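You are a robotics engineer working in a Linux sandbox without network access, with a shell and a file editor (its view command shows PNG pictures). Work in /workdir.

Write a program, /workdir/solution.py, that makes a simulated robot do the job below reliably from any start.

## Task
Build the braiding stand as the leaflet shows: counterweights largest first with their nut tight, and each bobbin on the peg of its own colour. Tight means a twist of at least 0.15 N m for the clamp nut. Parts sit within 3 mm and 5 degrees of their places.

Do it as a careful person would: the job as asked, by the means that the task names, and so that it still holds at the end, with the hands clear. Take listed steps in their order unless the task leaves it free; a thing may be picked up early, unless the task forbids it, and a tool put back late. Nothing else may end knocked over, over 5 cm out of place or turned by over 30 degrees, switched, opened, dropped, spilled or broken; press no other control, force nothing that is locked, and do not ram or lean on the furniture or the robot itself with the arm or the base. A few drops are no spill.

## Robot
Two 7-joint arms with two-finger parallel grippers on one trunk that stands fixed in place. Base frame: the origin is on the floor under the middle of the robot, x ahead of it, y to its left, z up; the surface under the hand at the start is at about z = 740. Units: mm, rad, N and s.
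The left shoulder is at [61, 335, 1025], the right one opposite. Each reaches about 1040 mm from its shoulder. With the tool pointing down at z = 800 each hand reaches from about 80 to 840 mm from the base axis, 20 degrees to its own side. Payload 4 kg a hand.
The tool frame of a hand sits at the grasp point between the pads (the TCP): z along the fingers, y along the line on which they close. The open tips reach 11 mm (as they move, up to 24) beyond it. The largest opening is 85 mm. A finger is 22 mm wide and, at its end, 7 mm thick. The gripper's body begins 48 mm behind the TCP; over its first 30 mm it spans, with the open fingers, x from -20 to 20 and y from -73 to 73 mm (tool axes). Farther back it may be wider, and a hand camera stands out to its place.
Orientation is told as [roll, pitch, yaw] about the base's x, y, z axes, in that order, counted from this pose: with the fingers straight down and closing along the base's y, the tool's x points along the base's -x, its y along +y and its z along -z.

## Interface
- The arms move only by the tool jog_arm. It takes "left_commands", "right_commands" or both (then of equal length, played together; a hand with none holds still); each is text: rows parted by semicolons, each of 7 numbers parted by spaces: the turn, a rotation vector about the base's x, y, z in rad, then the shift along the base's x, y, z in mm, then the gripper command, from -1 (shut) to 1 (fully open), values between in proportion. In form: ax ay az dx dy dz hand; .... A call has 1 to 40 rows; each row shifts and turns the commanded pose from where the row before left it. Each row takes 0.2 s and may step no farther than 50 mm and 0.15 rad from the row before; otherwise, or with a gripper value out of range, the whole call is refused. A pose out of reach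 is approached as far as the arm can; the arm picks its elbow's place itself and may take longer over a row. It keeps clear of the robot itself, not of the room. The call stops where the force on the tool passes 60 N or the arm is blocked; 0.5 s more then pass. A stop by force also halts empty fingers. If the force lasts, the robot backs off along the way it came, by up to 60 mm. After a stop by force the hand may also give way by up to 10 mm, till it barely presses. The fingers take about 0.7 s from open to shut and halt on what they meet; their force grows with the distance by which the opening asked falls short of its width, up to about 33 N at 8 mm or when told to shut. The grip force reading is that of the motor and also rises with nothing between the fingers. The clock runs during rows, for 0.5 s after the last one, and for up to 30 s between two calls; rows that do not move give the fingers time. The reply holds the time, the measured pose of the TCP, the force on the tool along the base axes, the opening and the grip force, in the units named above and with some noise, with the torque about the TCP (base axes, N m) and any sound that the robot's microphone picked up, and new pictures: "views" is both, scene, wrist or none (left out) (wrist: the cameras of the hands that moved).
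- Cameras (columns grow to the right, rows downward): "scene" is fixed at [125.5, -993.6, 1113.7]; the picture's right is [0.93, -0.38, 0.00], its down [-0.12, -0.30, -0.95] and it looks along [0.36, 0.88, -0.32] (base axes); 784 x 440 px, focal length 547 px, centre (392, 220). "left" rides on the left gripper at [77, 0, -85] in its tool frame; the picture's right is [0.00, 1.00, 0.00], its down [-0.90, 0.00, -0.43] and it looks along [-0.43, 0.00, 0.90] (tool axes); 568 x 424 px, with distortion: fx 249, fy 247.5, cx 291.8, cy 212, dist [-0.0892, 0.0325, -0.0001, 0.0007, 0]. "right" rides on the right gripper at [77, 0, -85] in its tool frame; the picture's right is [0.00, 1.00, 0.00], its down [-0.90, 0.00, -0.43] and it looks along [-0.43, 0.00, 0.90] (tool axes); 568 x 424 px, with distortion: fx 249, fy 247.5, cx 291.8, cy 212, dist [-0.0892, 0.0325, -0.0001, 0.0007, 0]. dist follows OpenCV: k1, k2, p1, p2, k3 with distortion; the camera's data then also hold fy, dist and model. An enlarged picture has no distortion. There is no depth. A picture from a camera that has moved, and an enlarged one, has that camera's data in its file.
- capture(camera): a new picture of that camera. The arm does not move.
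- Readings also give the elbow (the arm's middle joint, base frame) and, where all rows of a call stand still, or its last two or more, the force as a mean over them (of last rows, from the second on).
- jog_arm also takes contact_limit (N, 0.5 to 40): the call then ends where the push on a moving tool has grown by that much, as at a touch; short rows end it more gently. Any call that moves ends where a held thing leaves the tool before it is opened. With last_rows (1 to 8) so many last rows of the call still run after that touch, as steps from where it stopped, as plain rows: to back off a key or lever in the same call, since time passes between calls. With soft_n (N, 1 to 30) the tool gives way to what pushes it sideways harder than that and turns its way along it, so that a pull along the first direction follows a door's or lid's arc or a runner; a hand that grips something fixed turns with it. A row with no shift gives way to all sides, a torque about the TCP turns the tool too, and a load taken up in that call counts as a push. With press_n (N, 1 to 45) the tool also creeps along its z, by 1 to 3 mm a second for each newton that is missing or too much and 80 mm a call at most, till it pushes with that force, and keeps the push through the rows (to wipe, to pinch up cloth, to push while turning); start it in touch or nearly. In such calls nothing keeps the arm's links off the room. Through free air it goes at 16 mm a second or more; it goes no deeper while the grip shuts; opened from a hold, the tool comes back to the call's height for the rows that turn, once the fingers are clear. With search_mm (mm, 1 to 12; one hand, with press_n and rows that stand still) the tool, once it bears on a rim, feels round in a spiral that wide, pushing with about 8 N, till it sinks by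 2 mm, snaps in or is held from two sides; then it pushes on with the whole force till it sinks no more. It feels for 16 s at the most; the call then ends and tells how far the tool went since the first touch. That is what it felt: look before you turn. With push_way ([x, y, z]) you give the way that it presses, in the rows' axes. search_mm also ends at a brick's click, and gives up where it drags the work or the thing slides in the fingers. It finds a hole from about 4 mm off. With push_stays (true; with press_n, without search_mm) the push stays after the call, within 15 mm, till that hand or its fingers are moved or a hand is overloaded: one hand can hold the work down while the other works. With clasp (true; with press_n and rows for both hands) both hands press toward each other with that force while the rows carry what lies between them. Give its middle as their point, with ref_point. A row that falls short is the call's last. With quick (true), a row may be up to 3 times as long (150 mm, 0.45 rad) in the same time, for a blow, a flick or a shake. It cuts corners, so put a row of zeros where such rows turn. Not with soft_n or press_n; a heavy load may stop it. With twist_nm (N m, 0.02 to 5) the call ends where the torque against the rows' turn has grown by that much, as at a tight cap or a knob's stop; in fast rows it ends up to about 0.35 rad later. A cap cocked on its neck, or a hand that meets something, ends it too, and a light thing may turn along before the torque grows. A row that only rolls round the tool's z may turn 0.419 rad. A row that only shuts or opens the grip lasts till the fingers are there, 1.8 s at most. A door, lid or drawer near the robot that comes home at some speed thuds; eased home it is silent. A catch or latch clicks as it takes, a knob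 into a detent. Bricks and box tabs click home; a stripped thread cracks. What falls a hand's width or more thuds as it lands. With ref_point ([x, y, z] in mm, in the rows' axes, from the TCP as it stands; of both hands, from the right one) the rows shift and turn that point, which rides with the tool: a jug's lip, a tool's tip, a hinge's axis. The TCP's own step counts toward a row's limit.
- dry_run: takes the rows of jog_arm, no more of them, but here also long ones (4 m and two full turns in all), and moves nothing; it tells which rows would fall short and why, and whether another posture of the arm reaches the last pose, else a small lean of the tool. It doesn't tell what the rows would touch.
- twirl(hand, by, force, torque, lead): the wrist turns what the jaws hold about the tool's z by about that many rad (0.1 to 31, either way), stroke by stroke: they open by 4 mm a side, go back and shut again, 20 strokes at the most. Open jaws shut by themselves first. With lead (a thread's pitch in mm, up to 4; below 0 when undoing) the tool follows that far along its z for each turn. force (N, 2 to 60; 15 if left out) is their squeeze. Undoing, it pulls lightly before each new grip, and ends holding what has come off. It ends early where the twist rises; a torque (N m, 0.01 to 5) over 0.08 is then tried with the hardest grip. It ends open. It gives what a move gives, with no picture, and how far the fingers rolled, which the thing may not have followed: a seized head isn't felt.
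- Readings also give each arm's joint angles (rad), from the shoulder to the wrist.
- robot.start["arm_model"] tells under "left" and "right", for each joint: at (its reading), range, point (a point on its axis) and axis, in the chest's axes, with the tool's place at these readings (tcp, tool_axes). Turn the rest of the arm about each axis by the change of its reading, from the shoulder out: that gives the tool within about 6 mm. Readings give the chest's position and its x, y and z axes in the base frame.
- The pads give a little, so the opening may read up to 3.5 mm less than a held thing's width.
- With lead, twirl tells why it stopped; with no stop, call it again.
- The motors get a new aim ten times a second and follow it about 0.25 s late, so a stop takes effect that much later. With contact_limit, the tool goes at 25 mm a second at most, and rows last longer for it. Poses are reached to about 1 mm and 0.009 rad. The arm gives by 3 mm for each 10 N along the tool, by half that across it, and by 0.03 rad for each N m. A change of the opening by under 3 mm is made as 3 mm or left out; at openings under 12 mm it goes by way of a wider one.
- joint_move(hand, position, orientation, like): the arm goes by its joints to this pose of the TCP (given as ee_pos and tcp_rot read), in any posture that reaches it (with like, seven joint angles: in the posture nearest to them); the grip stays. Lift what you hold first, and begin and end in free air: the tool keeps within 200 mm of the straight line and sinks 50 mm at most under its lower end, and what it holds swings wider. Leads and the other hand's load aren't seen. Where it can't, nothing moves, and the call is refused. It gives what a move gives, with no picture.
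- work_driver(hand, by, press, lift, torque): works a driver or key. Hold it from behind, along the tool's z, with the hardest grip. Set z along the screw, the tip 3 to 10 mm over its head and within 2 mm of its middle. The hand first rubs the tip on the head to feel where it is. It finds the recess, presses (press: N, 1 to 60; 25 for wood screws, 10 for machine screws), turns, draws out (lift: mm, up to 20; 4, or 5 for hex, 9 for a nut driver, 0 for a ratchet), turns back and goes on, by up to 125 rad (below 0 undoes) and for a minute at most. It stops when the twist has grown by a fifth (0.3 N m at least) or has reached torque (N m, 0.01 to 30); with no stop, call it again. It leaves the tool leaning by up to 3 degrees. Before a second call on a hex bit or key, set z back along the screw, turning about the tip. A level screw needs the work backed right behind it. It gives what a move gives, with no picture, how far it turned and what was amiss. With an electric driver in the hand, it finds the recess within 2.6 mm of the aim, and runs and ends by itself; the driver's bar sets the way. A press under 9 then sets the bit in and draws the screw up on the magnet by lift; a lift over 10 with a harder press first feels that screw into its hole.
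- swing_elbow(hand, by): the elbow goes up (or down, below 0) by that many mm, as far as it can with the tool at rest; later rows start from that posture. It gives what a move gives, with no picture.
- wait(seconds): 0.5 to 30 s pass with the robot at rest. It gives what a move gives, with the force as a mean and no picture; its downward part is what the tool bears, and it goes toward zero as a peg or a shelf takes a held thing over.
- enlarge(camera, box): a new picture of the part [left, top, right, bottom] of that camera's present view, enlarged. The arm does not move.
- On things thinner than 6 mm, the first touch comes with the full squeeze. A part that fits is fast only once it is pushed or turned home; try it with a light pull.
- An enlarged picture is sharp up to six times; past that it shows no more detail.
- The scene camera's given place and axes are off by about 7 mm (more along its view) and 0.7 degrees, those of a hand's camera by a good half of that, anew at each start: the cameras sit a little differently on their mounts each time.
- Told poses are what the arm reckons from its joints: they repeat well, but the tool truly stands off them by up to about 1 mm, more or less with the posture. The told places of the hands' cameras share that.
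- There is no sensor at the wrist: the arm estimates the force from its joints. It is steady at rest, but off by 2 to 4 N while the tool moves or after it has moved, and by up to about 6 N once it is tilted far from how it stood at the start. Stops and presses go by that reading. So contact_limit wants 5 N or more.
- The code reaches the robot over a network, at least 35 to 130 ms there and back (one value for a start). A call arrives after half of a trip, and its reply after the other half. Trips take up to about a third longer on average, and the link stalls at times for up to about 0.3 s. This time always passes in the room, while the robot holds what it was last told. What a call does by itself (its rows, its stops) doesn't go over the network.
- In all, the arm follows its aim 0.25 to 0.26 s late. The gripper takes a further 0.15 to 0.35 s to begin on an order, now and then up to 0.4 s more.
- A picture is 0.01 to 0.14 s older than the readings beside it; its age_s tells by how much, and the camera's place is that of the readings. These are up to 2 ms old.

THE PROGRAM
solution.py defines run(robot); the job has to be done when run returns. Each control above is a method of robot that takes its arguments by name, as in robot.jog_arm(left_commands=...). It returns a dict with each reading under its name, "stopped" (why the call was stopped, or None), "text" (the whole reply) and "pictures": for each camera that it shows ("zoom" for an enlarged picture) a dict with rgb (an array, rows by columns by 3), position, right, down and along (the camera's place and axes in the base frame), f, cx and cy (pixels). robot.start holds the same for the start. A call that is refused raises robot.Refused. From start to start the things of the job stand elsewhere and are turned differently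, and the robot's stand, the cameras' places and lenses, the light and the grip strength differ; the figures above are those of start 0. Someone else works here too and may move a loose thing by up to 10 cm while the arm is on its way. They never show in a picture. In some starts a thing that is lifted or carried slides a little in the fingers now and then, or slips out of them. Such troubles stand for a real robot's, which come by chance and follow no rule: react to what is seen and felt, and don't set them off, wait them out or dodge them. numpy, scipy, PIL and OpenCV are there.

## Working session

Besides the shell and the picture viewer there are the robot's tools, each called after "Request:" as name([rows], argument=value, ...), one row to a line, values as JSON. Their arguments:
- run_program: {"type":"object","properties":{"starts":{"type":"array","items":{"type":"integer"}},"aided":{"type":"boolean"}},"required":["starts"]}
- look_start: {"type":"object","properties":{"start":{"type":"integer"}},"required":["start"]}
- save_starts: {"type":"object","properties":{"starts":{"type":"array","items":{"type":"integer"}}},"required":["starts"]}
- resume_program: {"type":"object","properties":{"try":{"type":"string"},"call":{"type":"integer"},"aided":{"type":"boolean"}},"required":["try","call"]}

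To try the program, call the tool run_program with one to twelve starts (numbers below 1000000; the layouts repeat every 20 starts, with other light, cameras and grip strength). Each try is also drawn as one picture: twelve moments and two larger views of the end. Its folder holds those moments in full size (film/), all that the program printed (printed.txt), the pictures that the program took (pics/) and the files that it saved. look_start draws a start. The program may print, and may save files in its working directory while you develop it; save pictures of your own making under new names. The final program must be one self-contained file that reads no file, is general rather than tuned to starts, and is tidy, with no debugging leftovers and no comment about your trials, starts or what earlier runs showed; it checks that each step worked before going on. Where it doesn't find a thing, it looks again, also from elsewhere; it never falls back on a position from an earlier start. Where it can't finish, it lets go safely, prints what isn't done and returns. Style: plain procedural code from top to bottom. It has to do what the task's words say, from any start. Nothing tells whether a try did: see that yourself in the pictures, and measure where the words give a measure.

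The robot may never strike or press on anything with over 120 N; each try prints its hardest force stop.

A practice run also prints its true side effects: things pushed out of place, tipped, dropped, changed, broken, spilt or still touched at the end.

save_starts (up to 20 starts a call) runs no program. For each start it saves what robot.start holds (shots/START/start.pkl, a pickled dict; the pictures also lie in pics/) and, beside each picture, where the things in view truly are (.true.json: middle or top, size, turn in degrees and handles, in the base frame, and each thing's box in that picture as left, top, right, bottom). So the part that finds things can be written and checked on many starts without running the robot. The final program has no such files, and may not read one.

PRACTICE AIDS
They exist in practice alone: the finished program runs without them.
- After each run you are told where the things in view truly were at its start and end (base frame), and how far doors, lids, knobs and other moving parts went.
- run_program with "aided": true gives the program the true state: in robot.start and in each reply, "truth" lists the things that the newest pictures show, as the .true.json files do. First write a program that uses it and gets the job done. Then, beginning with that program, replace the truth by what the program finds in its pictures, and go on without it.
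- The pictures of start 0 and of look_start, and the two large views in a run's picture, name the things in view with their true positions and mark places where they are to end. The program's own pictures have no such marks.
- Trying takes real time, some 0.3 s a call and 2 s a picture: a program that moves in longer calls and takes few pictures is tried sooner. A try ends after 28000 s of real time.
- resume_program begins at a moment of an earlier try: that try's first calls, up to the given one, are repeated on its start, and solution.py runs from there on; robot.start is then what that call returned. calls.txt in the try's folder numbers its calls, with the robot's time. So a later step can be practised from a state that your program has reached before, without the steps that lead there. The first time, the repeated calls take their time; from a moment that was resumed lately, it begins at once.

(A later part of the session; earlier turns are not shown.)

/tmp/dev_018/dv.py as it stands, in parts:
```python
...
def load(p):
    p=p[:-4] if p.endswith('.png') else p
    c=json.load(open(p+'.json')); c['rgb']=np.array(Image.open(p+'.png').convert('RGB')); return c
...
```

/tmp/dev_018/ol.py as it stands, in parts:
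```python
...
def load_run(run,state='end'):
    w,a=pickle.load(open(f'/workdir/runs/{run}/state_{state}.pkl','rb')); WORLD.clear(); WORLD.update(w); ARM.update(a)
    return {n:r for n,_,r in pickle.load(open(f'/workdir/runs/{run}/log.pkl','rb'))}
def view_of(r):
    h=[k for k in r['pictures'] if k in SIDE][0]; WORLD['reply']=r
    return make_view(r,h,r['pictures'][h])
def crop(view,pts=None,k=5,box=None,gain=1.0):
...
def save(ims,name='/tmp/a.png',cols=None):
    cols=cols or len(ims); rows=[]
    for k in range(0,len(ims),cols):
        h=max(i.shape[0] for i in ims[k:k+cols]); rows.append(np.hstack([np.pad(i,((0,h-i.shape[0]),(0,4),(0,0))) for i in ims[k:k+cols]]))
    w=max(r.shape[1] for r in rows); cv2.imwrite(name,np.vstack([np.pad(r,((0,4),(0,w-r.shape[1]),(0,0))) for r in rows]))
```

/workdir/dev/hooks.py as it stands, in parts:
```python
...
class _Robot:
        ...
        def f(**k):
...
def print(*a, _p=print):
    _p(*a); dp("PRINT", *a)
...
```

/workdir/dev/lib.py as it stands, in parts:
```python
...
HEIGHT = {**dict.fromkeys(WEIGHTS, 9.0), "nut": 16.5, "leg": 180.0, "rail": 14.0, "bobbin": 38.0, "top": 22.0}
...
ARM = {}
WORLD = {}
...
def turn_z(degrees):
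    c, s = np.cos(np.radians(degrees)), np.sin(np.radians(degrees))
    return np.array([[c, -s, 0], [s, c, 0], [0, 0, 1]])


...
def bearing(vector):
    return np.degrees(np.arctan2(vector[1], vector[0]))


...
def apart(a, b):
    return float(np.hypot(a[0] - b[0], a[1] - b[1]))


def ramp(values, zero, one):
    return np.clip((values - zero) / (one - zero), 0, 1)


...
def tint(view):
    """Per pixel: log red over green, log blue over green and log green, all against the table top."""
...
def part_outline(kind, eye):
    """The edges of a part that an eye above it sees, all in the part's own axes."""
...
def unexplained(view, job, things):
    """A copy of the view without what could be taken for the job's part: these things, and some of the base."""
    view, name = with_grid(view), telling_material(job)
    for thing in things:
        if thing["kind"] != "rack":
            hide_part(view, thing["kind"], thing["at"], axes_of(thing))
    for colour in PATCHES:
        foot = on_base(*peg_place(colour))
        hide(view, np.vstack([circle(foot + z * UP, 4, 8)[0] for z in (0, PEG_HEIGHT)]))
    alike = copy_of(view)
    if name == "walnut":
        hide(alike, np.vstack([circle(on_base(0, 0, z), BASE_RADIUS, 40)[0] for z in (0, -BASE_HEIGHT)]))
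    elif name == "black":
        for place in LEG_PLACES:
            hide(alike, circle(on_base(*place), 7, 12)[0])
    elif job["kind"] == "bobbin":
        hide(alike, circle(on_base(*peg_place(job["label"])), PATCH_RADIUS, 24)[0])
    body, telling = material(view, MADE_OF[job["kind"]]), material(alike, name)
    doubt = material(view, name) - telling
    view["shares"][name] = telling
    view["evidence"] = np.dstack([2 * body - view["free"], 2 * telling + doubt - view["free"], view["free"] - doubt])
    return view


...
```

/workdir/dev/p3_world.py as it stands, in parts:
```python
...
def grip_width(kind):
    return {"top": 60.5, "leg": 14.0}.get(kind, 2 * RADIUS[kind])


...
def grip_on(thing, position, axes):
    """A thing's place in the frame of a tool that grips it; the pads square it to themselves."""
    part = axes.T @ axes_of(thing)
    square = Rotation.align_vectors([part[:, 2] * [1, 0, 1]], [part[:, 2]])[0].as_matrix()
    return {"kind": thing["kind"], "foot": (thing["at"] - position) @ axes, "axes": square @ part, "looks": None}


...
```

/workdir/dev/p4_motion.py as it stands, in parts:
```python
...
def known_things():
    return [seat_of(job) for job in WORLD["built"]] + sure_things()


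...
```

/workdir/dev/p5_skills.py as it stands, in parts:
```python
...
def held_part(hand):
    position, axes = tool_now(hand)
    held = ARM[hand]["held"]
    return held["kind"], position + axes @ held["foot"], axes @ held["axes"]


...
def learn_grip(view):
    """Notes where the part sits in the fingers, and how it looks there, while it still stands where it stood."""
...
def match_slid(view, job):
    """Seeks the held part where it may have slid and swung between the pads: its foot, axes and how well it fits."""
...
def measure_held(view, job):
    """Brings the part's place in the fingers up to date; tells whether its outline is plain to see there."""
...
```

```bash
cd /workdir; cat dev/hooks.py dev/ol.py dev/build.py dev/ed.py dev/tplan.py; ls runs | tail -30
```

```text
# ================================================================ DEV HOOKS
import pickle, traceback, time, base64, zlib, os, sys
np.set_printoptions(precision=1, suppress=True, linewidth=220)
_LOG, _N, _T = [], [0], {}
_TXT = open("dev.txt", "w"); _p0 = print
def dp(*a):
    _p0(f"[{_N[0]} t{WORLD.get('reply', {}).get('t', 0):.0f}]", *a, file=_TXT, flush=True)
class _Robot:
    def __init__(s, r): s._r, s.start, s.Refused = r, r.start, r.Refused
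    def __getattr__(s, name):
        def f(**k):
            _N[0] += 1
            r = getattr(s._r, name)(**k)
            h = k.get("hand") or ("left" if "left_commands" in k else "right")
            opts = {a: b for a, b in k.items() if "commands" not in a and a not in ("views", "like", "position", "orientation")}
            if h + "_ee_pos" in r:
                dp("   ", name, h[0], len(k.get(h + "_commands", "").split(";")), opts or "", np.array(r[h + "_ee_pos"]), "F", np.array(r[h + "_wrist_force"]), "gap", r[h + "_finger_gap"], "q", np.array(r[h + "_joint angles"]), (r["stopped"] or "").split("; the commanded")[0].replace("the force on the tool changed by as much as was asked", "TOUCH"))
            extra = [l for l in r["text"].split("\n") if l and not l.startswith(("t:", "left_", "right_", "chest", "truth", "stopped")) and "joints allow" not in l]
            if extra and (name != "dry_run" or any("fall short" in a for a in r)) and (name != "jog_arm" or r["stopped"] or k.get("views") == "none"): dp("      text:", " | ".join(extra)[:600])
            rec = {a: b for a, b in r.items() if a != "pictures"}
            rec["pictures"] = {a: {**b, "rgb": np.asarray(b["rgb"], np.uint8)} for a, b in r.get("pictures", {}).items()}
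            if rec["pictures"]: _LOG.append((_N[0], name, rec))
            for t in r.get("truth", []) or []: _T[t["name"], tuple(t["centre"])] = t
            return r
        return f
def _wrap(name, after=None, before=None):
    g = globals(); f = g[name]
    def w(*a, **k):
        if before: before(*a, **k)
        t0 = time.process_time(); r = f(*a, **k)
        if after: after(r, time.process_time() - t0, *a, **k)
        return r
    g[name] = w
def _draw(view, outline, tag):
    im = np.asarray(view["reply"]["pictures"][view["hand"]]["rgb"], np.uint8)[..., ::-1].copy()
    im[view["free"] == 0] = im[view["free"] == 0] // 2 + np.array([50, 0, 0], np.uint8)
    px = project(view, outline); k = 2
    lo = np.clip(px.min(0) - 50, 0, [500, 380]).astype(int); hi = np.clip(px.max(0) + 50, lo + 20, [568, 424]).astype(int)
    k = int(np.clip(560 / (hi - lo).max(), 1, 4))
    im = cv2.resize(im[lo[1]:hi[1], lo[0]:hi[0]], None, fx=k, fy=k, interpolation=cv2.INTER_CUBIC)
    for p in (px - lo + 0.5) * k - 0.5:
        if abs(p).max() < 4000: cv2.circle(im, (int(p[0] * 16), int(p[1] * 16)), 12, (255, 0, 255), -1, cv2.LINE_AA, 4)
    cv2.imwrite(f"fit_{_N[0]:03d}_{tag}.jpg", im, [1, 92])
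def _after_fit(r, dt, view, kind, foot, axes, *a):
    fr = turn_z(bearing(view["tool"][1][:, 1]) - 90)
    dp("fit", kind, "foot", r[0], "d", (r[0] - foot) @ fr, "rot", np.degrees(Rotation.from_matrix(r[1] @ axes.T).as_rotvec()) @ fr, "edge %.2f cpu %.1f" % (r[2], dt))
    _draw(view, r[0] + part_outline(kind, (view["origin"] - r[0]) @ r[1])[0] @ r[1].T, kind.replace(" ", ""))
_wrap("fit_part", _after_fit)
_B = [None]
_wrap("refit_base", lambda r, dt, view, *a, **k: dp("base", r, np.round(WORLD["base"], 2).tolist(), "d", np.round(WORLD["base"] - _B[0], 2).tolist()), lambda *a, **k: _B.__setitem__(0, WORLD["base"].copy()))
_wrap("calibrate", lambda r, dt, h, v: dp("calibrate", h, WORLD["base"], ARM[h]["mount"]))
_wrap("plan_step", lambda r, dt, job, th: dp("plan", job["name"], r[0]["hand"], r[0]["grasp"]["tilt"], r[0]["grasp"]["offset"], r[0]["pick"], r[0]["put"], "cost %.0f" % r[0]["cost"], "" if r[0]["goal"]["seated"] else "RELAY", "cpu %.1f" % dt))
_wrap("route_to", lambda r, dt, h, g: (len(r) > 1 or dt > 1) and dp("route", len(r), np.array(r)[:, 2], "cpu %.1f" % dt))
_H = [None]
def _near_truth(v, mid, reach=30):
    ts = sorted(v["reply"].get("truth") or [], key=lambda t: np.linalg.norm(t["centre"] - mid))
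    return ts[0] if ts and np.linalg.norm(ts[0]["centre"] - mid) < reach else None
def _held_truth(r, dt, v, job):
    kind, foot, axes = held_part(v["hand"]); h = ARM[v["hand"]]["held"]
    mid = foot + axes[:, 2] * HEIGHT[kind] / 2; t = _near_truth(v, mid)
    fr = turn_z(bearing(v["tool"][1][:, 1]) - 90)
    dp("held", r, *(("SLID", h["foot"] - _H[0]) if abs(h["foot"] - _H[0]).max() > 0 else ()), "lean %.1f" % np.degrees(np.arccos(min(1, axes[2, 2]))), *(("TRUE d", (t["centre"] - mid) @ fr, "tilt", t.get("tilt")) if t else ()), "cpu %.1f" % dt)
_wrap("measure_held", _held_truth, lambda v, job: _H.__setitem__(0, ARM[v["hand"]]["held"]["foot"].copy()))
_wrap("match_slid", lambda r, dt, v, job: dp("match_slid", r[0], "tilt %.1f score %.2f cpu %.1f" % (np.degrees(np.arctan2(r[1][0, 2], -r[1][2, 2])), r[2], dt)))
_wrap("stray_places", lambda r, dt, v, job: dp("stray", np.array(r).round().tolist()))
_wrap("best_look", lambda r, dt, p, *a: dp("look at", p, r[0], r[1]))
def _fallen(r, dt, views, kind, near):
    mid = r["at"] + axes_of(r)[:, 2] * HEIGHT[kind] / 2; t = _near_truth(views[-1], mid, 60)
    dp("FALLEN", kind, "mid", mid, "yaw %.0f lean %.0f score %.2f cpu %.1f" % (r["yaw"], r["lean"], r["score"], dt), *(("TRUE d", t["centre"] - mid, t["name"], "tilt", t.get("tilt")) if t else ()))
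    for k, v in enumerate(views): _draw(v, mid + facets(kind)[0] @ axes_of(r).T, f"fallen{k}")
_wrap("fit_fallen", _fallen)
_wrap("falls_short", lambda r, dt, *a: r and dp("WOULD FALL SHORT"))
_wrap("lower", lambda r, dt, robot, h, l: dp("lowered, left %.1f" % r, "foot off", (held_part(h)[1] - seat_of(WORLD["jobs"][0])["at"]) @ turn_z(pose_now(h)[3])))
_wrap("is_seated", lambda r, dt, v, j, *a: dp("seated", j["name"], r))
def print(*a, _p=print):
    _p(*a); dp("PRINT", *a)
def _state():
    return pickle.dumps(({k: v for k, v in WORLD.items() if k != "reply"}, ARM))
def _ckpt(robot, job):
    dp("==== STEP", job["name"]); open(f"state_{_N[0]:03d}.pkl", "wb").write(_state())
_wrap("pick_up", None, _ckpt)
_wrap("survey", lambda r, dt, robot: dp("survey cpu %.0f" % dt, WORLD["leaflet"], [(j["label"], *np.round(t["at"][:2]).astype(int).tolist(), round(float(t["votes"][j["label"]]), 1)) for j, t in share_out()], len(WORLD["loose"])))
_run = run
def run(robot):
    robot = _Robot(robot)
    try:
        if _RESUME:
            _N[0], blob = _RESUME
            w, a = pickle.loads(zlib.decompress(base64.b64decode(blob))); WORLD.update(w, reply=robot.start); ARM.update(a)
            globals()["begin"] = lambda robot: True
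        exec(_EXTRA, globals())
        _run(robot)
    except BaseException as e:
        dp(traceback.format_exc()); print("EXC", repr(e)[:200])
    finally:
        dp("END calls", _N[0], "cpu %.0f" % time.process_time())
        pickle.dump(_LOG, open("log.pkl", "wb")); open("state_end.pkl", "wb").write(_state())
import pickle,glob,sys,time
exec(open('/workdir/dev/lib.py').read())
np.set_printoptions(precision=2,suppress=True,linewidth=200)
def load_run(run,state='end'):
    w,a=pickle.load(open(f'/workdir/runs/{run}/state_{state}.pkl','rb')); WORLD.clear(); WORLD.update(w); ARM.update(a)
    return {n:r for n,_,r in pickle.load(open(f'/workdir/runs/{run}/log.pkl','rb'))}
def view_of(r):
    h=[k for k in r['pictures'] if k in SIDE][0]; WORLD['reply']=r
    return make_view(r,h,r['pictures'][h])
def crop(view,pts=None,k=5,box=None,gain=1.0):
    im=np.asarray(view['reply']['pictures'][view['hand']]['rgb'],np.uint8)[...,::-1].copy()
    im=(255*(im/255.)**gain).astype(np.uint8)
    px=project(view,pts) if pts is not None else np.zeros((0,2))
    lo,hi=(np.array(box[:2]),np.array(box[2:])) if box else (np.maximum(px.min(0)-15,0).astype(int),(px.max(0)+15).astype(int))
    im=cv2.resize(im[lo[1]:hi[1],lo[0]:hi[0]],None,fx=k,fy=k,interpolation=cv2.INTER_CUBIC)
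    for p in (px-lo+0.5)*k-0.5:
        if abs(p).max()<4000: cv2.circle(im,(int(p[0]*16),int(p[1]*16)),14,(255,0,255),-1,cv2.LINE_AA,4)
    return im
def save(ims,name='/tmp/a.png',cols=None):
    cols=cols or len(ims); rows=[]
    for k in range(0,len(ims),cols):
        h=max(i.shape[0] for i in ims[k:k+cols]); rows.append(np.hstack([np.pad(i,((0,h-i.shape[0]),(0,4),(0,0))) for i in ims[k:k+cols]]))
    w=max(r.shape[1] for r in rows); cv2.imwrite(name,np.vstack([np.pad(r,((0,4),(0,w-r.shape[1]),(0,0))) for r in rows]))
"""build.py [clean] | [resume RUN CALL] [extra FILE]"""
import sys,glob,base64,zlib
a=sys.argv[1:]
src=''.join(open(f).read().rstrip('\n')+'\n\n\n' for f in sorted(glob.glob('/workdir/dev/p[0-9]_*.py'))).rstrip('\n')+'\n'
open('/workdir/dev/lib.py','w').write(src)
if 'clean' not in a:
    res=None; extra=''
    if 'resume' in a:
        run,call=a[a.index('resume')+1:][:2]
        res=(int(call),base64.b64encode(zlib.compress(open(f'/workdir/runs/{run}/state_{int(call):03d}.pkl','rb').read())).decode())
    if 'extra' in a: extra=open(a[a.index('extra')+1]).read()
    src+=open('/workdir/dev/hooks.py').read()+f'_RESUME={res!r}\n_EXTRA={extra!r}\n'
open('/workdir/solution.py','w').write(src)
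compile(src,'solution.py','exec'); print('built',src.count('\n'),'lines')
def rep(f,*pairs):
    f='/workdir/dev/'+f; s=open(f).read()
    for a,b in pairs:
        assert a in s,(f,a)
        s=s.replace(a,b)
    open(f,'w').write(s)
def between(f,a,b,new):
    f='/workdir/dev/'+f; s=open(f).read(); i=s.index(a); j=s.index(b,i) if b else len(s)
    open(f,'w').write(s[:i]+new+s[j:])
import pickle,glob,sys,time
exec(open('dev/lib.py').read())
np.set_printoptions(precision=0,suppress=True,linewidth=200)
CAL=pickle.load(open('/tmp/cal.pkl','rb'))
for f in sorted(glob.glob('runs/007_start*/log.pkl')):
    if sys.argv[1:] and f[14:16] not in sys.argv[1:]: continue
    L=pickle.load(open(f,'rb'))
    for h in SIDE: ARM[h]={'mount':CAL[f,h][4:],'calibrated':True,'held':None}
    WORLD.update(table=740.,leaflet=None,base=CAL[f,'left'][:4],loose=[],built=[],jobs=list_jobs(),reply=L[-1])
    vs=[make_view(r,h,r['pictures'][h]) for r in L if r['tag'] in('s1','s2') for h in SIDE]
    cs=[make_view(r,h,r['pictures'][h]) for r in L for h in SIDE if r['tag']=='c'+h]
    WORLD['leaflet']=find_leaflet(vs+cs)
    for v in vs+cs: note_sightings(v)
    print(f[14:16],len(WORLD['loose']),' '.join('%s:%.1f'%(j['label'][:7],t['votes'][j['label']]) for j,t in share_out()))
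    t0=time.time(); out=[]
    while WORLD['jobs']:
        job=WORLD['jobs'][0]; th=[t for j,t in share_out() if j['label']==job['label']]
        try:
            p,t=plan_step(job,th); out.append('%s %s t%d c%d%s'%(job['name'][:8],p['hand'][0],p['grasp']['tilt'],p['cost'],'' if p['goal']['seated'] else ' RELAY'))
            if not p['goal']['seated']: t['at']=p['goal']['at']; t['yaw']=0; t['set down']=True; continue
            forget(t)
        except Exception as e: out.append('!!'+job['name']+str(e)[:30])
        WORLD['built'].append(WORLD['jobs'].pop(0))
    print('    ','|'.join(o for o in out if ' t0 ' not in o or 'RELAY' in o or int(o.split(' c')[-1][:3])>45),'%.0fs'%(time.time()-t0))
007_start30
007_start31
008_start0
009_start0
010_start0
011_start0
012_start0
013_start0
013_start1
013_start4
013_start5
014_start0
015_start0
015_start10
015_start4
015_start5
016_start5
017_start5
018_start41
018_start42
018_start43
018_start46
018_start47
018_start48
018_start49
018_start50
018_start51
018_start52
018_start53
018_start56
```

```bash
cd /workdir; ls /tmp/cal.pkl; python3 dev/build.py; sed -i "s/WORLD.update(table=740.,leaflet=None,/WORLD['last seen']=None; WORLD.update(table=740.,leaflet=None,/" dev/tplan.py; (timeout 550 python3 dev/tplan.py 20 21 22 23 24 25 > /tmp/tp1.txt 2>&1 &) ; timeout 550 python3 dev/tplan.py 26 27 28 29 30 31; cat /tmp/tp1.txt
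```

```text
/tmp/cal.pkl
built 1949 lines
26 21 largest:4.0 large w:0.7 small w:2.0 smalles:4.0 nut:0.4 leg:0.3 leg:0.3 leg:0.3 leg:0.3 rail:1.8 rail:0.8 purple:4.2 yellow:0.9 teal:0.0 red:1.1 orange:4.0 blue:0.0 pink:4.2 green:1.4 top:5.9
     large we r t4 c15|leg 1 r t4 c18|purple b l t-14 c23|teal bob l t-8 c18|red bobb l t-14 c25|orange b l t-14 c22|blue bob l t4 c18|pink bob l t-4 c15|green bo l t-14 c24 63s
27 27 largest:1.7 large w:0.5 small w:4.4 smalles:2.0 nut:0.9 leg:0.8 leg:0.8 leg:0.8 leg:0.8 rail:6.6 rail:1.3 purple:0.0 yellow:1.3 teal:4.5 red:4.1 orange:1.1 blue:0.1 pink:0.8 green:0.9 top:9.3
     large we r t-8 c13|small we r t-8 c15|smallest r t-8 c15|nut r t-8 c13 RELAY|purple b l t-14 c25|yellow b l t-8 c18|teal bob r t-4 c15|red bobb r t-14 c30|orange b r t39 c64|blue bob l t-14 c27|pink bob l t-8 c24|green bo l t-14 c27 78s
28 24 largest:1.4 large w:2.5 small w:0.5 smalles:2.1 nut:6.7 leg:0.8 leg:0.8 leg:0.7 leg:0.7 rail:4.1 rail:0.8 purple:1.6 yellow:0.2 teal:1.5 red:5.6 orange:4.5 blue:0.0 pink:1.3 green:0.5 top:5.4
     purple b l t-14 c25|red bobb r t-14 c30|orange b r t-14 c28|blue bob l t-8 c24|pink bob l t-4 c17|green bo l t-14 c25 59s
29 22 largest:1.5 large w:1.7 small w:1.5 smalles:4.7 nut:0.9 leg:0.5 leg:0.5 leg:0.4 leg:0.5 rail:5.1 rail:2.0 purple:0.9 yellow:1.5 teal:4.5 red:1.6 orange:0.1 blue:6.1 pink:1.8 green:0.9 top:4.7
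     purple b l t-14 c26|yellow b l t-4 c15|teal bob l t-8 c15|red bobb l t-14 c23|orange b l t-14 c24|blue bob l t-8 c17|green bo l t-14 c27 81s
30 23 largest:0.8 large w:3.0 small w:1.5 smalles:1.5 nut:6.6 leg:0.7 leg:0.7 leg:0.7 leg:0.7 rail:5.8 rail:2.2 purple:0.9 yellow:3.5 teal:1.5 red:0.5 orange:0.4 blue:1.7 pink:1.8 green:1.8 top:5.5
     leg 1 r t14 c22|leg 2 r t8 c20|leg 3 r t4 c16|rail 1 r t8 c38|rail 2 r t4 c25|purple b l t-14 c24|yellow b l t46 c89|teal bob r t53 c130|red bobb r t-14 c59|orange b r t-14 c44|blue bob l t4 c14|pink bob l t4 c16|green bo l t-14 c27 48s
31 27 largest:2.1 large w:3.6 small w:2.8 nut:2.0 leg:0.8 leg:0.8 leg:0.8 leg:0.8 rail:1.3 rail:1.0 purple:1.4 yellow:3.3 teal:6.8 red:0.4 orange:0.2 blue:4.1 pink:1.9 green:0.8 top:1.8
     small we r t-4 c13|!!smallest weightlist index out of range|rail 1 r t-4 c21|rail 2 r t-4 c21|purple b l t-14 c26|yellow b l t-4 c14|red bobb r t-14 c46|orange b r t-14 c44|pink bob l t-8 c17|green bo l t-14 c31 87s
```

```bash
cd /workdir; sleep 30; cat /tmp/tp1.txt; ls runs/018_start46 | grep state; grep -n "SLID\|PRINT" runs/018_start46/dev.txt runs/018_start48/dev.txt runs/018_start41/dev.txt runs/018_start43/dev.txt | cut -c1-220
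```

```text
state_024.pkl
state_038.pkl
state_055.pkl
state_072.pkl
state_085.pkl
state_101.pkl
state_109.pkl
state_125.pkl
state_139.pkl
state_152.pkl
state_167.pkl
state_182.pkl
state_199.pkl
state_211.pkl
state_230.pkl
state_251.pkl
state_268.pkl
state_368.pkl
state_385.pkl
state_402.pkl
state_419.pkl
state_435.pkl
state_452.pkl
state_466.pkl
state_end.pkl
runs/018_start46/dev.txt:179:[107 t425] PRINT leg 1: the leg has left the fingers
runs/018_start46/dev.txt:359:[209 t620] PRINT purple bobbin: the bobbin has left the fingers
runs/018_start46/dev.txt:385:[224 t657] PRINT purple bobbin: the purple bobbin sits askew in the fingers
runs/018_start46/dev.txt:471:[276 t778] held True SLID [4.8 0.1 9.5]
runs/018_start46/dev.txt:579:[362 t908] PRINT teal bobbin: the teal bobbin stops 27.3 mm above its seat
runs/018_start46/dev.txt:601:[376 t944] held True SLID [-0.1 -0.1  3.8]
runs/018_start46/dev.txt:660:[410 t1031] held True SLID [3.4 0.  8.5]
runs/018_start46/dev.txt:788:[484 t1181] PRINT left: [] calls 484 cpu 177
runs/018_start48/dev.txt:97:[62 t156] PRINT small weight: the small weight has left the fingers
runs/018_start48/dev.txt:587:[344 t889] PRINT green bobbin: the green bobbin sits askew in the fingers
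runs/018_start48/dev.txt:653:[384 t971] PRINT left: [] calls 384 cpu 136
runs/018_start41/dev.txt:450:[261 t764] held True SLID [-4.7  0.3  0.4]
runs/018_start41/dev.txt:624:[367 t998] PRINT top: the left arm stopped 9 mm short: None
runs/018_start41/dev.txt:788:[523 t1259] PRINT top: the top is not in sight
runs/018_start41/dev.txt:925:[651 t1480] PRINT top: the top is not where it seemed to be
runs/018_start41/dev.txt:1062:[779 t1694] PRINT top: the top is not where it seemed to be
runs/018_start41/dev.txt:1067:[783 t1701] PRINT left: ['top'] calls 783 cpu 332
runs/018_start43/dev.txt:71:[48 t138] PRINT large weight: the large weight has left the fingers
runs/018_start43/dev.txt:97:[66 t167] held True SLID [1.5 0.  7.3]
runs/018_start43/dev.txt:103:[69 t172] PRINT large weight: the large weight has left the fingers
runs/018_start43/dev.txt:155:[119 t252] PRINT large weight: the large weight is not in sight
runs/018_start43/dev.txt:205:[167 t323] PRINT large weight: the large weight is not in sight
runs/018_start43/dev.txt:208:[169 t326] PRINT left: ['large weight', 'small weight', 'smallest weight'] calls 169 cpu 62
```

```bash
cd /workdir; cat /tmp/tp1.txt; sed -n 365,386p runs/018_start46/dev.txt | cut -c1-200; python3 - <<'E'
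import pickle
L=pickle.load(open('/workdir/runs/018_start46/log.pkl','rb'))
d={n:r for n,_,r in L}
print(sorted(d)[:80])
print(d[224]['truth'][:20])
E
```

```text
[213 t626] plan purple bobbin left -14 [-1.7  0.  29.1] [339.7  74.3 769.1 190.  -14. ] [576.  160.  793.6 256.6 -14. ] cost 24  cpu 2.8
[213 t626] route 1 [834.1] cpu 0.0
[215 t626]     jog_arm l 10  [339.2  74.3 834.1] F [3.5 1.2 1.2] gap 85.1 q [ 0.4  0.6 -0.4  1.9  0.   0.9 -0.9] 
[215 t632] plan purple bobbin left -14 [-1.7  0.  29.1] [351.6   5.6 769.1 165.  -14. ] [576.  160.  793.6 256.6 -14. ] cost 21  cpu 3.9
[215 t632] route 1 [834.1] cpu 0.0
[217 t632]     jog_arm l 6  [351.5   5.6 833.8] F [2.4 2.2 1.2] gap 85.1 q [ 0.5  0.7 -0.4  1.6  0.2  1.  -0.7] 
[217 t639] fit bobbin foot [349.3   5.  740. ] d [ 0.4  1.1 -0. ] rot [ 0. -0. -0.] edge 0.97 cpu 0.1
[218 t639]     jog_arm l 1  [350.8   5.4 812.9] F [1.5 0.5 1.3] gap 50.4 q [ 0.5  0.8 -0.4  1.6  0.2  1.  -0.7] 
[219 t642]     jog_arm l 2  [351.    4.2 812.8] F [1.3 0.4 2.4] gap 50.4 q [ 0.5  0.8 -0.4  1.6  0.2  1.  -0.7] 
[220 t643]     jog_arm l 9 {'contact_limit': 10} [351.4   3.8 768.5] F [2.7 1.3 1.7] gap 50.4 q [ 0.5  0.9 -0.4  1.6  0.2  0.9 -0.7] 
[221 t645]     jog_arm l 1  [351.5   3.9 768.7] F [2.2 0.7 1.2] gap 35.5 q [ 0.5  0.9 -0.4  1.6  0.2  0.9 -0.7] 
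[221 t647] fit bobbin foot [349.2   4.6 740. ] d [ 0. -0. -0.] rot [ 0. -0.  0.] edge 0.79 cpu 0.1
[221 t647] fit bobbin foot [348.4   4.9 740. ] d [ 0.8 -0.1  0. ] rot [-0.  -1.2 -0.1] edge 0.95 cpu 0.1
[222 t647]     jog_arm l 4  [350.8   4.4 799.6] F [2.  0.7 1. ] gap 34.8 q [ 0.5  0.8 -0.4  1.6  0.2  1.  -0.7] 
[222 t648] route 4 [833.2 833.2 833.2 833.2] cpu 1.8
[224 t648]     jog_arm l 33  [578.8 162.6 835.5] F [4.1 3.5 3.6] gap 34.8 q [ 0.2  0.8 -0.   1.5 -0.3  0.9 -1.4] 
[224 t657] fit bobbin foot [577.6 158.8 806. ] d [ 1.1 -0.3 -0.8] rot [0.  0.5 0.1] edge 0.30 cpu 0.1
[224 t657] fit bobbin foot [578.6 163.  819.7] d [-3.2 -0.3 13. ] rot [ 0.  13.1 -2. ] edge 0.25 cpu 0.2
[224 t657] held False  [0. 0. 0.]
[224 t657] heldcheck bobbin across 0.35 turn [-0.   0.5 -0.1] edge 0.30/0.95
[224 t657] PRINT purple bobbin: the purple bobbin sits askew in the fingers
[225 t657]     jog_arm l 2  [578.6 162.7 835.5] F [3.8 4.  3.7] gap 34.8 q [ 0.2  0.8 -0.   1.5 -0.3  0.9 -1.4] 
[5, 6, 8, 9, 12, 13, 14, 15, 19, 20, 21, 22, 26, 29, 32, 38, 40, 43, 46, 55, 57, 60, 63, 72, 74, 77, 80, 85, 87, 90, 93, 101, 103, 106, 111, 114, 117, 125, 127, 130, 133, 139, 141, 144, 147, 152, 154, 157, 160, 167, 169, 172, 175, 182, 184, 187, 190, 199, 203, 206, 209, 213, 215, 217, 221, 224, 230, 232, 234, 236, 239, 242, 251, 253, 257, 260, 268, 270, 273, 276]
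[{'name': 'round stand base', 'centre': [533.0, 70.0, 776.0], 'size': [250.0, 250.0, 72.0], 'yaw': -93.0, 'tilt': 0, 'foot_top_z': [740.0, 811.0]}, {'name': 'largest counterweight', 'centre': [533.0, 71.0, 768.0], 'size': [52.0, 52.0, 9.0], 'yaw': 17.0, 'tilt': 0, 'foot_top_z': [764.0, 773.0]}, {'name': 'large counterweight', 'centre': [533.0, 70.0, 777.0], 'size': [44.0, 44.0, 9.0], 'yaw': 37.0, 'tilt': 0, 'foot_top_z': [773.0, 782.0]}, {'name': 'small counterweight', 'centre': [534.0, 70.0, 786.0], 'size': [36.0, 36.0, 9.0], 'yaw': 103.0, 'tilt': 0, 'foot_top_z': [782.0, 791.0]}, {'name': 'smallest counterweight', 'centre': [534.0, 71.0, 795.0], 'size': [28.0, 28.0, 9.0], 'yaw': -90.0, 'tilt': 0, 'foot_top_z': [791.0, 800.0]}, {'name': 'stand leg', 'centre': [563.0, 26.0, 840.0], 'size': [20.0, 20.0, 180.0], 'yaw': -92.0, 'tilt': 0, 'foot_top_z': [750.0, 930.0]}, {'name': 'stand leg', 'centre': [569.0, 110.0, 840.0], 'size': [20.0, 20.0, 180.0], 'yaw': -65.0, 'tilt': 0, 'foot_top_z': [750.0, 930.0]}, {'name': 'stand leg', 'centre': [503.0, 114.0, 840.0], 'size': [20.0, 20.0, 180.0], 'yaw': -90.0, 'tilt': 0, 'foot_top_z': [750.0, 930.0]}, {'name': 'stand leg', 'centre': [498.0, 30.0, 840.0], 'size': [20.0, 20.0, 180.0], 'yaw': -90.0, 'tilt': 0, 'foot_top_z': [750.0, 930.0]}, {'name': 'leg rail', 'centre': [530.0, 28.0, 856.0], 'size': [26.0, 94.0, 14.0], 'yaw': 87.0, 'tilt': 0, 'foot_top_z': [849.0, 863.0]}, {'name': 'leg rail', 'centre': [535.0, 112.0, 856.0], 'size': [26.0, 94.0, 14.0], 'yaw': -94.0, 'tilt': 0, 'foot_top_z': [849.0, 863.0]}, {'name': 'weighted bobbin', 'centre': [502.0, 585.0, 759.0], 'size': [36.0, 36.0, 38.0], 'yaw': -122.0, 'tilt': 0, 'foot_top_z': [740.0, 778.0]}, {'name': 'weighted bobbin', 'centre': [360.0, 401.0, 759.0], 'size': [36.0, 36.0, 38.0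], 'yaw': -175.0, 'tilt': 0, 'foot_top_z': [740.0, 778.0]}, {'name': 'weighted bobbin', 'centre': [581.0, 172.0, 803.0], 'size': [36.0, 36.0, 38.0], 'yaw': -83.0, 'tilt': 43, 'foot_top_z': [774.0, 832.0]}, {'name': 'weighted bobbin', 'centre': [474.0, 353.0, 759.0], 'size': [36.0, 36.0, 38.0], 'yaw': 152.0, 'tilt': 0, 'foot_top_z': [740.0, 778.0]}, {'name': 'weighted bobbin', 'centre': [411.0, 260.0, 759.0], 'size': [36.0, 36.0, 38.0], 'yaw': 137.0, 'tilt': 0, 'foot_top_z': [740.0, 778.0]}]
```

```bash
cd /workdir; (timeout 1500 python3 -u dev/tplan.py 20 21 22 23 24 25 > /tmp/tp1.txt 2>&1 &) ; cat > dev/theld.py <<'E'
"""theld.py RUN CALL ... : replays the held-part measurement on logged pictures"""
exec(open('/workdir/dev/ol.py').read())
import re
def setup(run,call):
    txt=open(f'/workdir/runs/{run}/dev.txt').read().split('\n')
    st=max(int(f[-7:-4]) for f in glob.glob(f'/workdir/runs/{run}/state_[0-9]*.pkl') if int(f[-7:-4])<call)
    L=load_run(run,'%03d'%st); WORLD.setdefault('last seen',None)
    for t in WORLD['loose']: t.setdefault('lean',0.0)
    job=WORLD['jobs'][0]; kind=job['kind']
    g=None
    for i,l in enumerate(txt):
        m=re.match(r'\[(\d+) t\d+\] fit (.*) foot \[(.*?)\]',l)
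        if m and st<int(m[1])<call:
            n=int(m[1]); r=L[n]; h=list(r['pictures'])[0]
            if abs(r[h+'_finger_gap']-grip_width(kind))<4 and (g is None) and r[h+'_ee_pos'][2]<(900 if kind=='leg' else 790): g=(n,np.array(m[3].split(),float))
    v=view_of(L[g[0]]); h=v['hand']
    thing={'kind':kind,'at':g[1],'yaw':bearing(v['tool'][1][:,1])-90,'lean':0.0}
    WORLD['loose']=[t for t in WORLD['loose'] if apart(t['at'],g[1])>25]
    ARM[h]['held']={**grip_on(thing,*v['tool']),'height':{'leg':160,'bobbin':22}.get(kind,HEIGHT[kind]/2)}
    learn_grip(v)
    return L,job,h
if __name__=='__main__':
    ims=[]
    for a in sys.argv[1:]:
        run,call=a.split(':'); call=int(call)
        L,job,h=setup(run,call); v=view_of(L[call]); kind=job['kind']; f0=ARM[h]['held']['foot'].copy()
        t0=time.time(); s=match_slid(v,job); t1=time.time()-t0
        pos,tool=v['tool']
        ok=measure_held(v,job); _,foot,axes=held_part(h); mid=foot+axes[:,2]*HEIGHT[kind]/2
        smid=pos+tool@(s[0]+s[1][:,2]*HEIGHT[kind]/2)
        ts=sorted(L[call].get('truth') or [],key=lambda t:np.linalg.norm(t['centre']-mid)); fr=turn_z(bearing(tool[:,1])-90)
        print(a,kind,'match %.2f %.1fs'%(s[2],t1),'lean %.0f'%np.degrees(np.arccos((tool@s[1])[2,2])),'ok',ok,'slid',ARM[h]['held']['foot']-f0,'lean %.1f'%np.degrees(np.arccos(min(1,axes[2,2]))),*(('TRUE',(ts[0]['centre']-smid)@fr,(ts[0]['centre']-mid)@fr,ts[0]['tilt']) if ts else ()), ARM[h]['held']['looks'] and ARM[h]['held']['looks'][2])
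        ims.append(crop(v,foot+part_outline(kind,(v['origin']-foot)@axes)[0]@axes.T,k=3))
    save(ims,cols=4)
E
python3 dev/theld.py 018_start46:224 018_start46:276 018_start46:376 018_start46:410 018_start48:344 018_start41:261 018_start43:66
```

```text
018_start46:224 bobbin match 0.88 1.1s lean 44 ok True slid [29.46  0.03  9.82] lean 41.0 TRUE [-0.07  0.02  1.36] [ 2.31 -0.05 -1.84] 43 0.7903225806451613
018_start46:276 bobbin match 0.12 0.8s lean 0 ok True slid [ 3.53  0.07 25.67] lean 0.2 TRUE [-1.75  0.25  3.08] [0.47 0.18 1.01] 0 0.96875
018_start46:376 bobbin match -0.13 1.1s lean 5 ok True slid [-0.46 -0.14  4.1 ] lean 0.7 TRUE [-11.79   0.05  18.69] [-0.27  0.21  0.6 ] 0 1.0
018_start46:410 bobbin match 0.70 1.1s lean 3 ok True slid [ 2.9  -0.01  8.73] lean 0.8 TRUE [50.4   4.27 24.23] [49.51  4.3  25.97] 0 0.9666666666666667
018_start48:344 bobbin match 0.57 0.9s lean 15 ok False slid [18.25 -0.01 -3.14] lean 14.6 TRUE [  6.47  -0.94 -13.02] [  6.47  -0.94 -13.02] 37 None
018_start41:261 bobbin match -0.08 1.1s lean 18 ok True slid [-11.14   0.57   4.84] lean 23.1 TRUE [-9.67 -0.05 11.32] [-8.19 -0.48  5.3 ] 22 0.6896551724137931
018_start43:66 large weight match 0.92 0.7s lean 4 ok True slid [1.06 0.07 8.2 ] lean 7.9 TRUE [-2.73 -0.44  4.89] [-0.57 -0.57  1.19] 9 0.7205882352941176
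```

View /tmp/a.png

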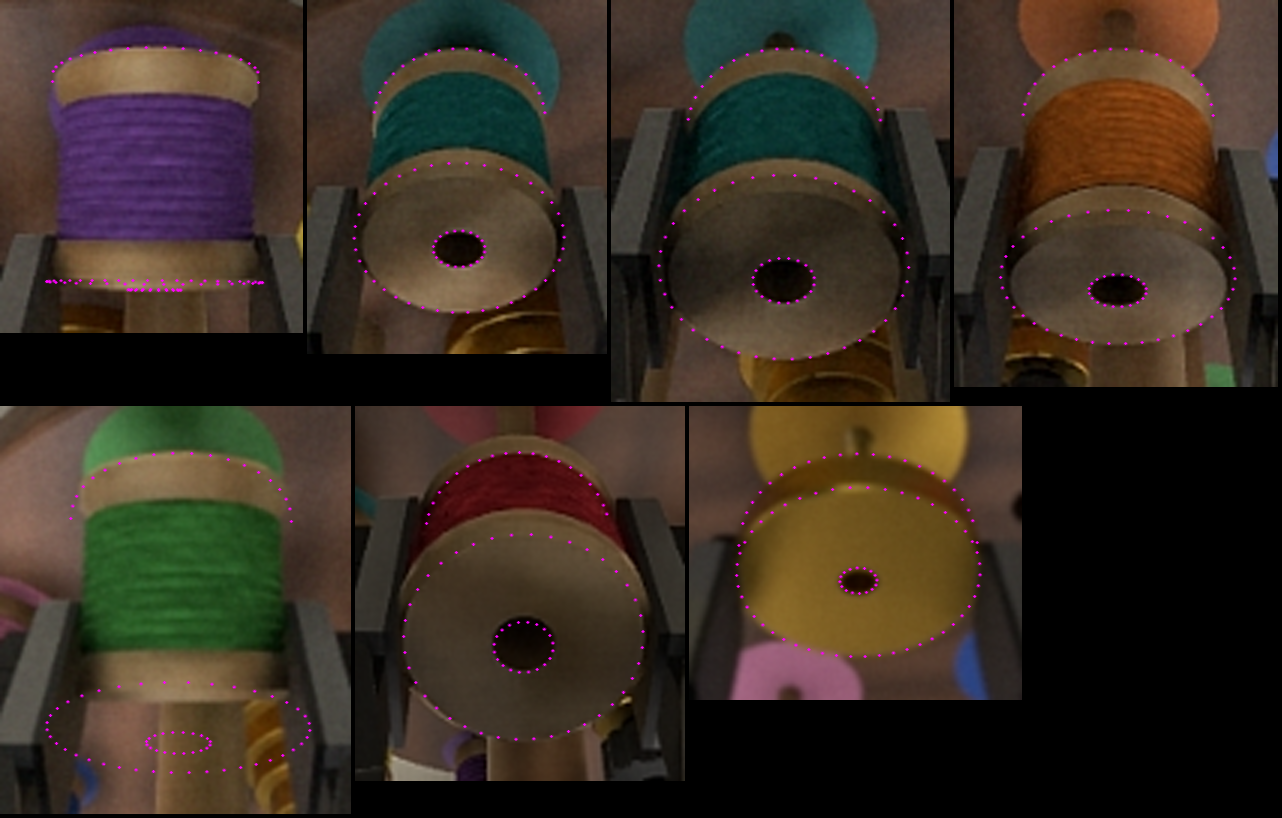

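```bash
cd /workdir; cat > /tmp/t1.py <<'E'
exec(open('/workdir/dev/theld.py').read().replace("__name__=='__main__'","0"))
ims=[]
for a in "018_start46:224 018_start46:276 018_start46:376 018_start48:344 018_start41:261".split():
    run,call=a.split(':'); call=int(call)
    L,job,h=setup(run,call); v=view_of(L[call]); u=unexplained(v,job,known_things())
    box=(210,150,380,370); x0,y0,x1,y1=box
    T=tint(v)[y0:y1,x0:x1]
    g=lambda a,lo,hi:cv2.resize(cv2.applyColorMap(np.uint8(255*ramp(a,lo,hi)),cv2.COLORMAP_TURBO),None,fx=1.4,fy=1.4)
    im=np.uint8(v['image'][y0:y1,x0:x1,::-1])
    ims+=[cv2.resize(im,None,fx=1.4,fy=1.4),g(T[...,0],-0.1,0.4),g(T[...,1],-0.5,0.1),g(T[...,2],-1.5,0.2),g(u['evidence'][y0:y1,x0:x1,0],-1,1),g(u['evidence'][y0:y1,x0:x1,1],-1,1)]
save(ims,cols=6)
E
python3 /tmp/t1.py
```

```text
(no output)
```

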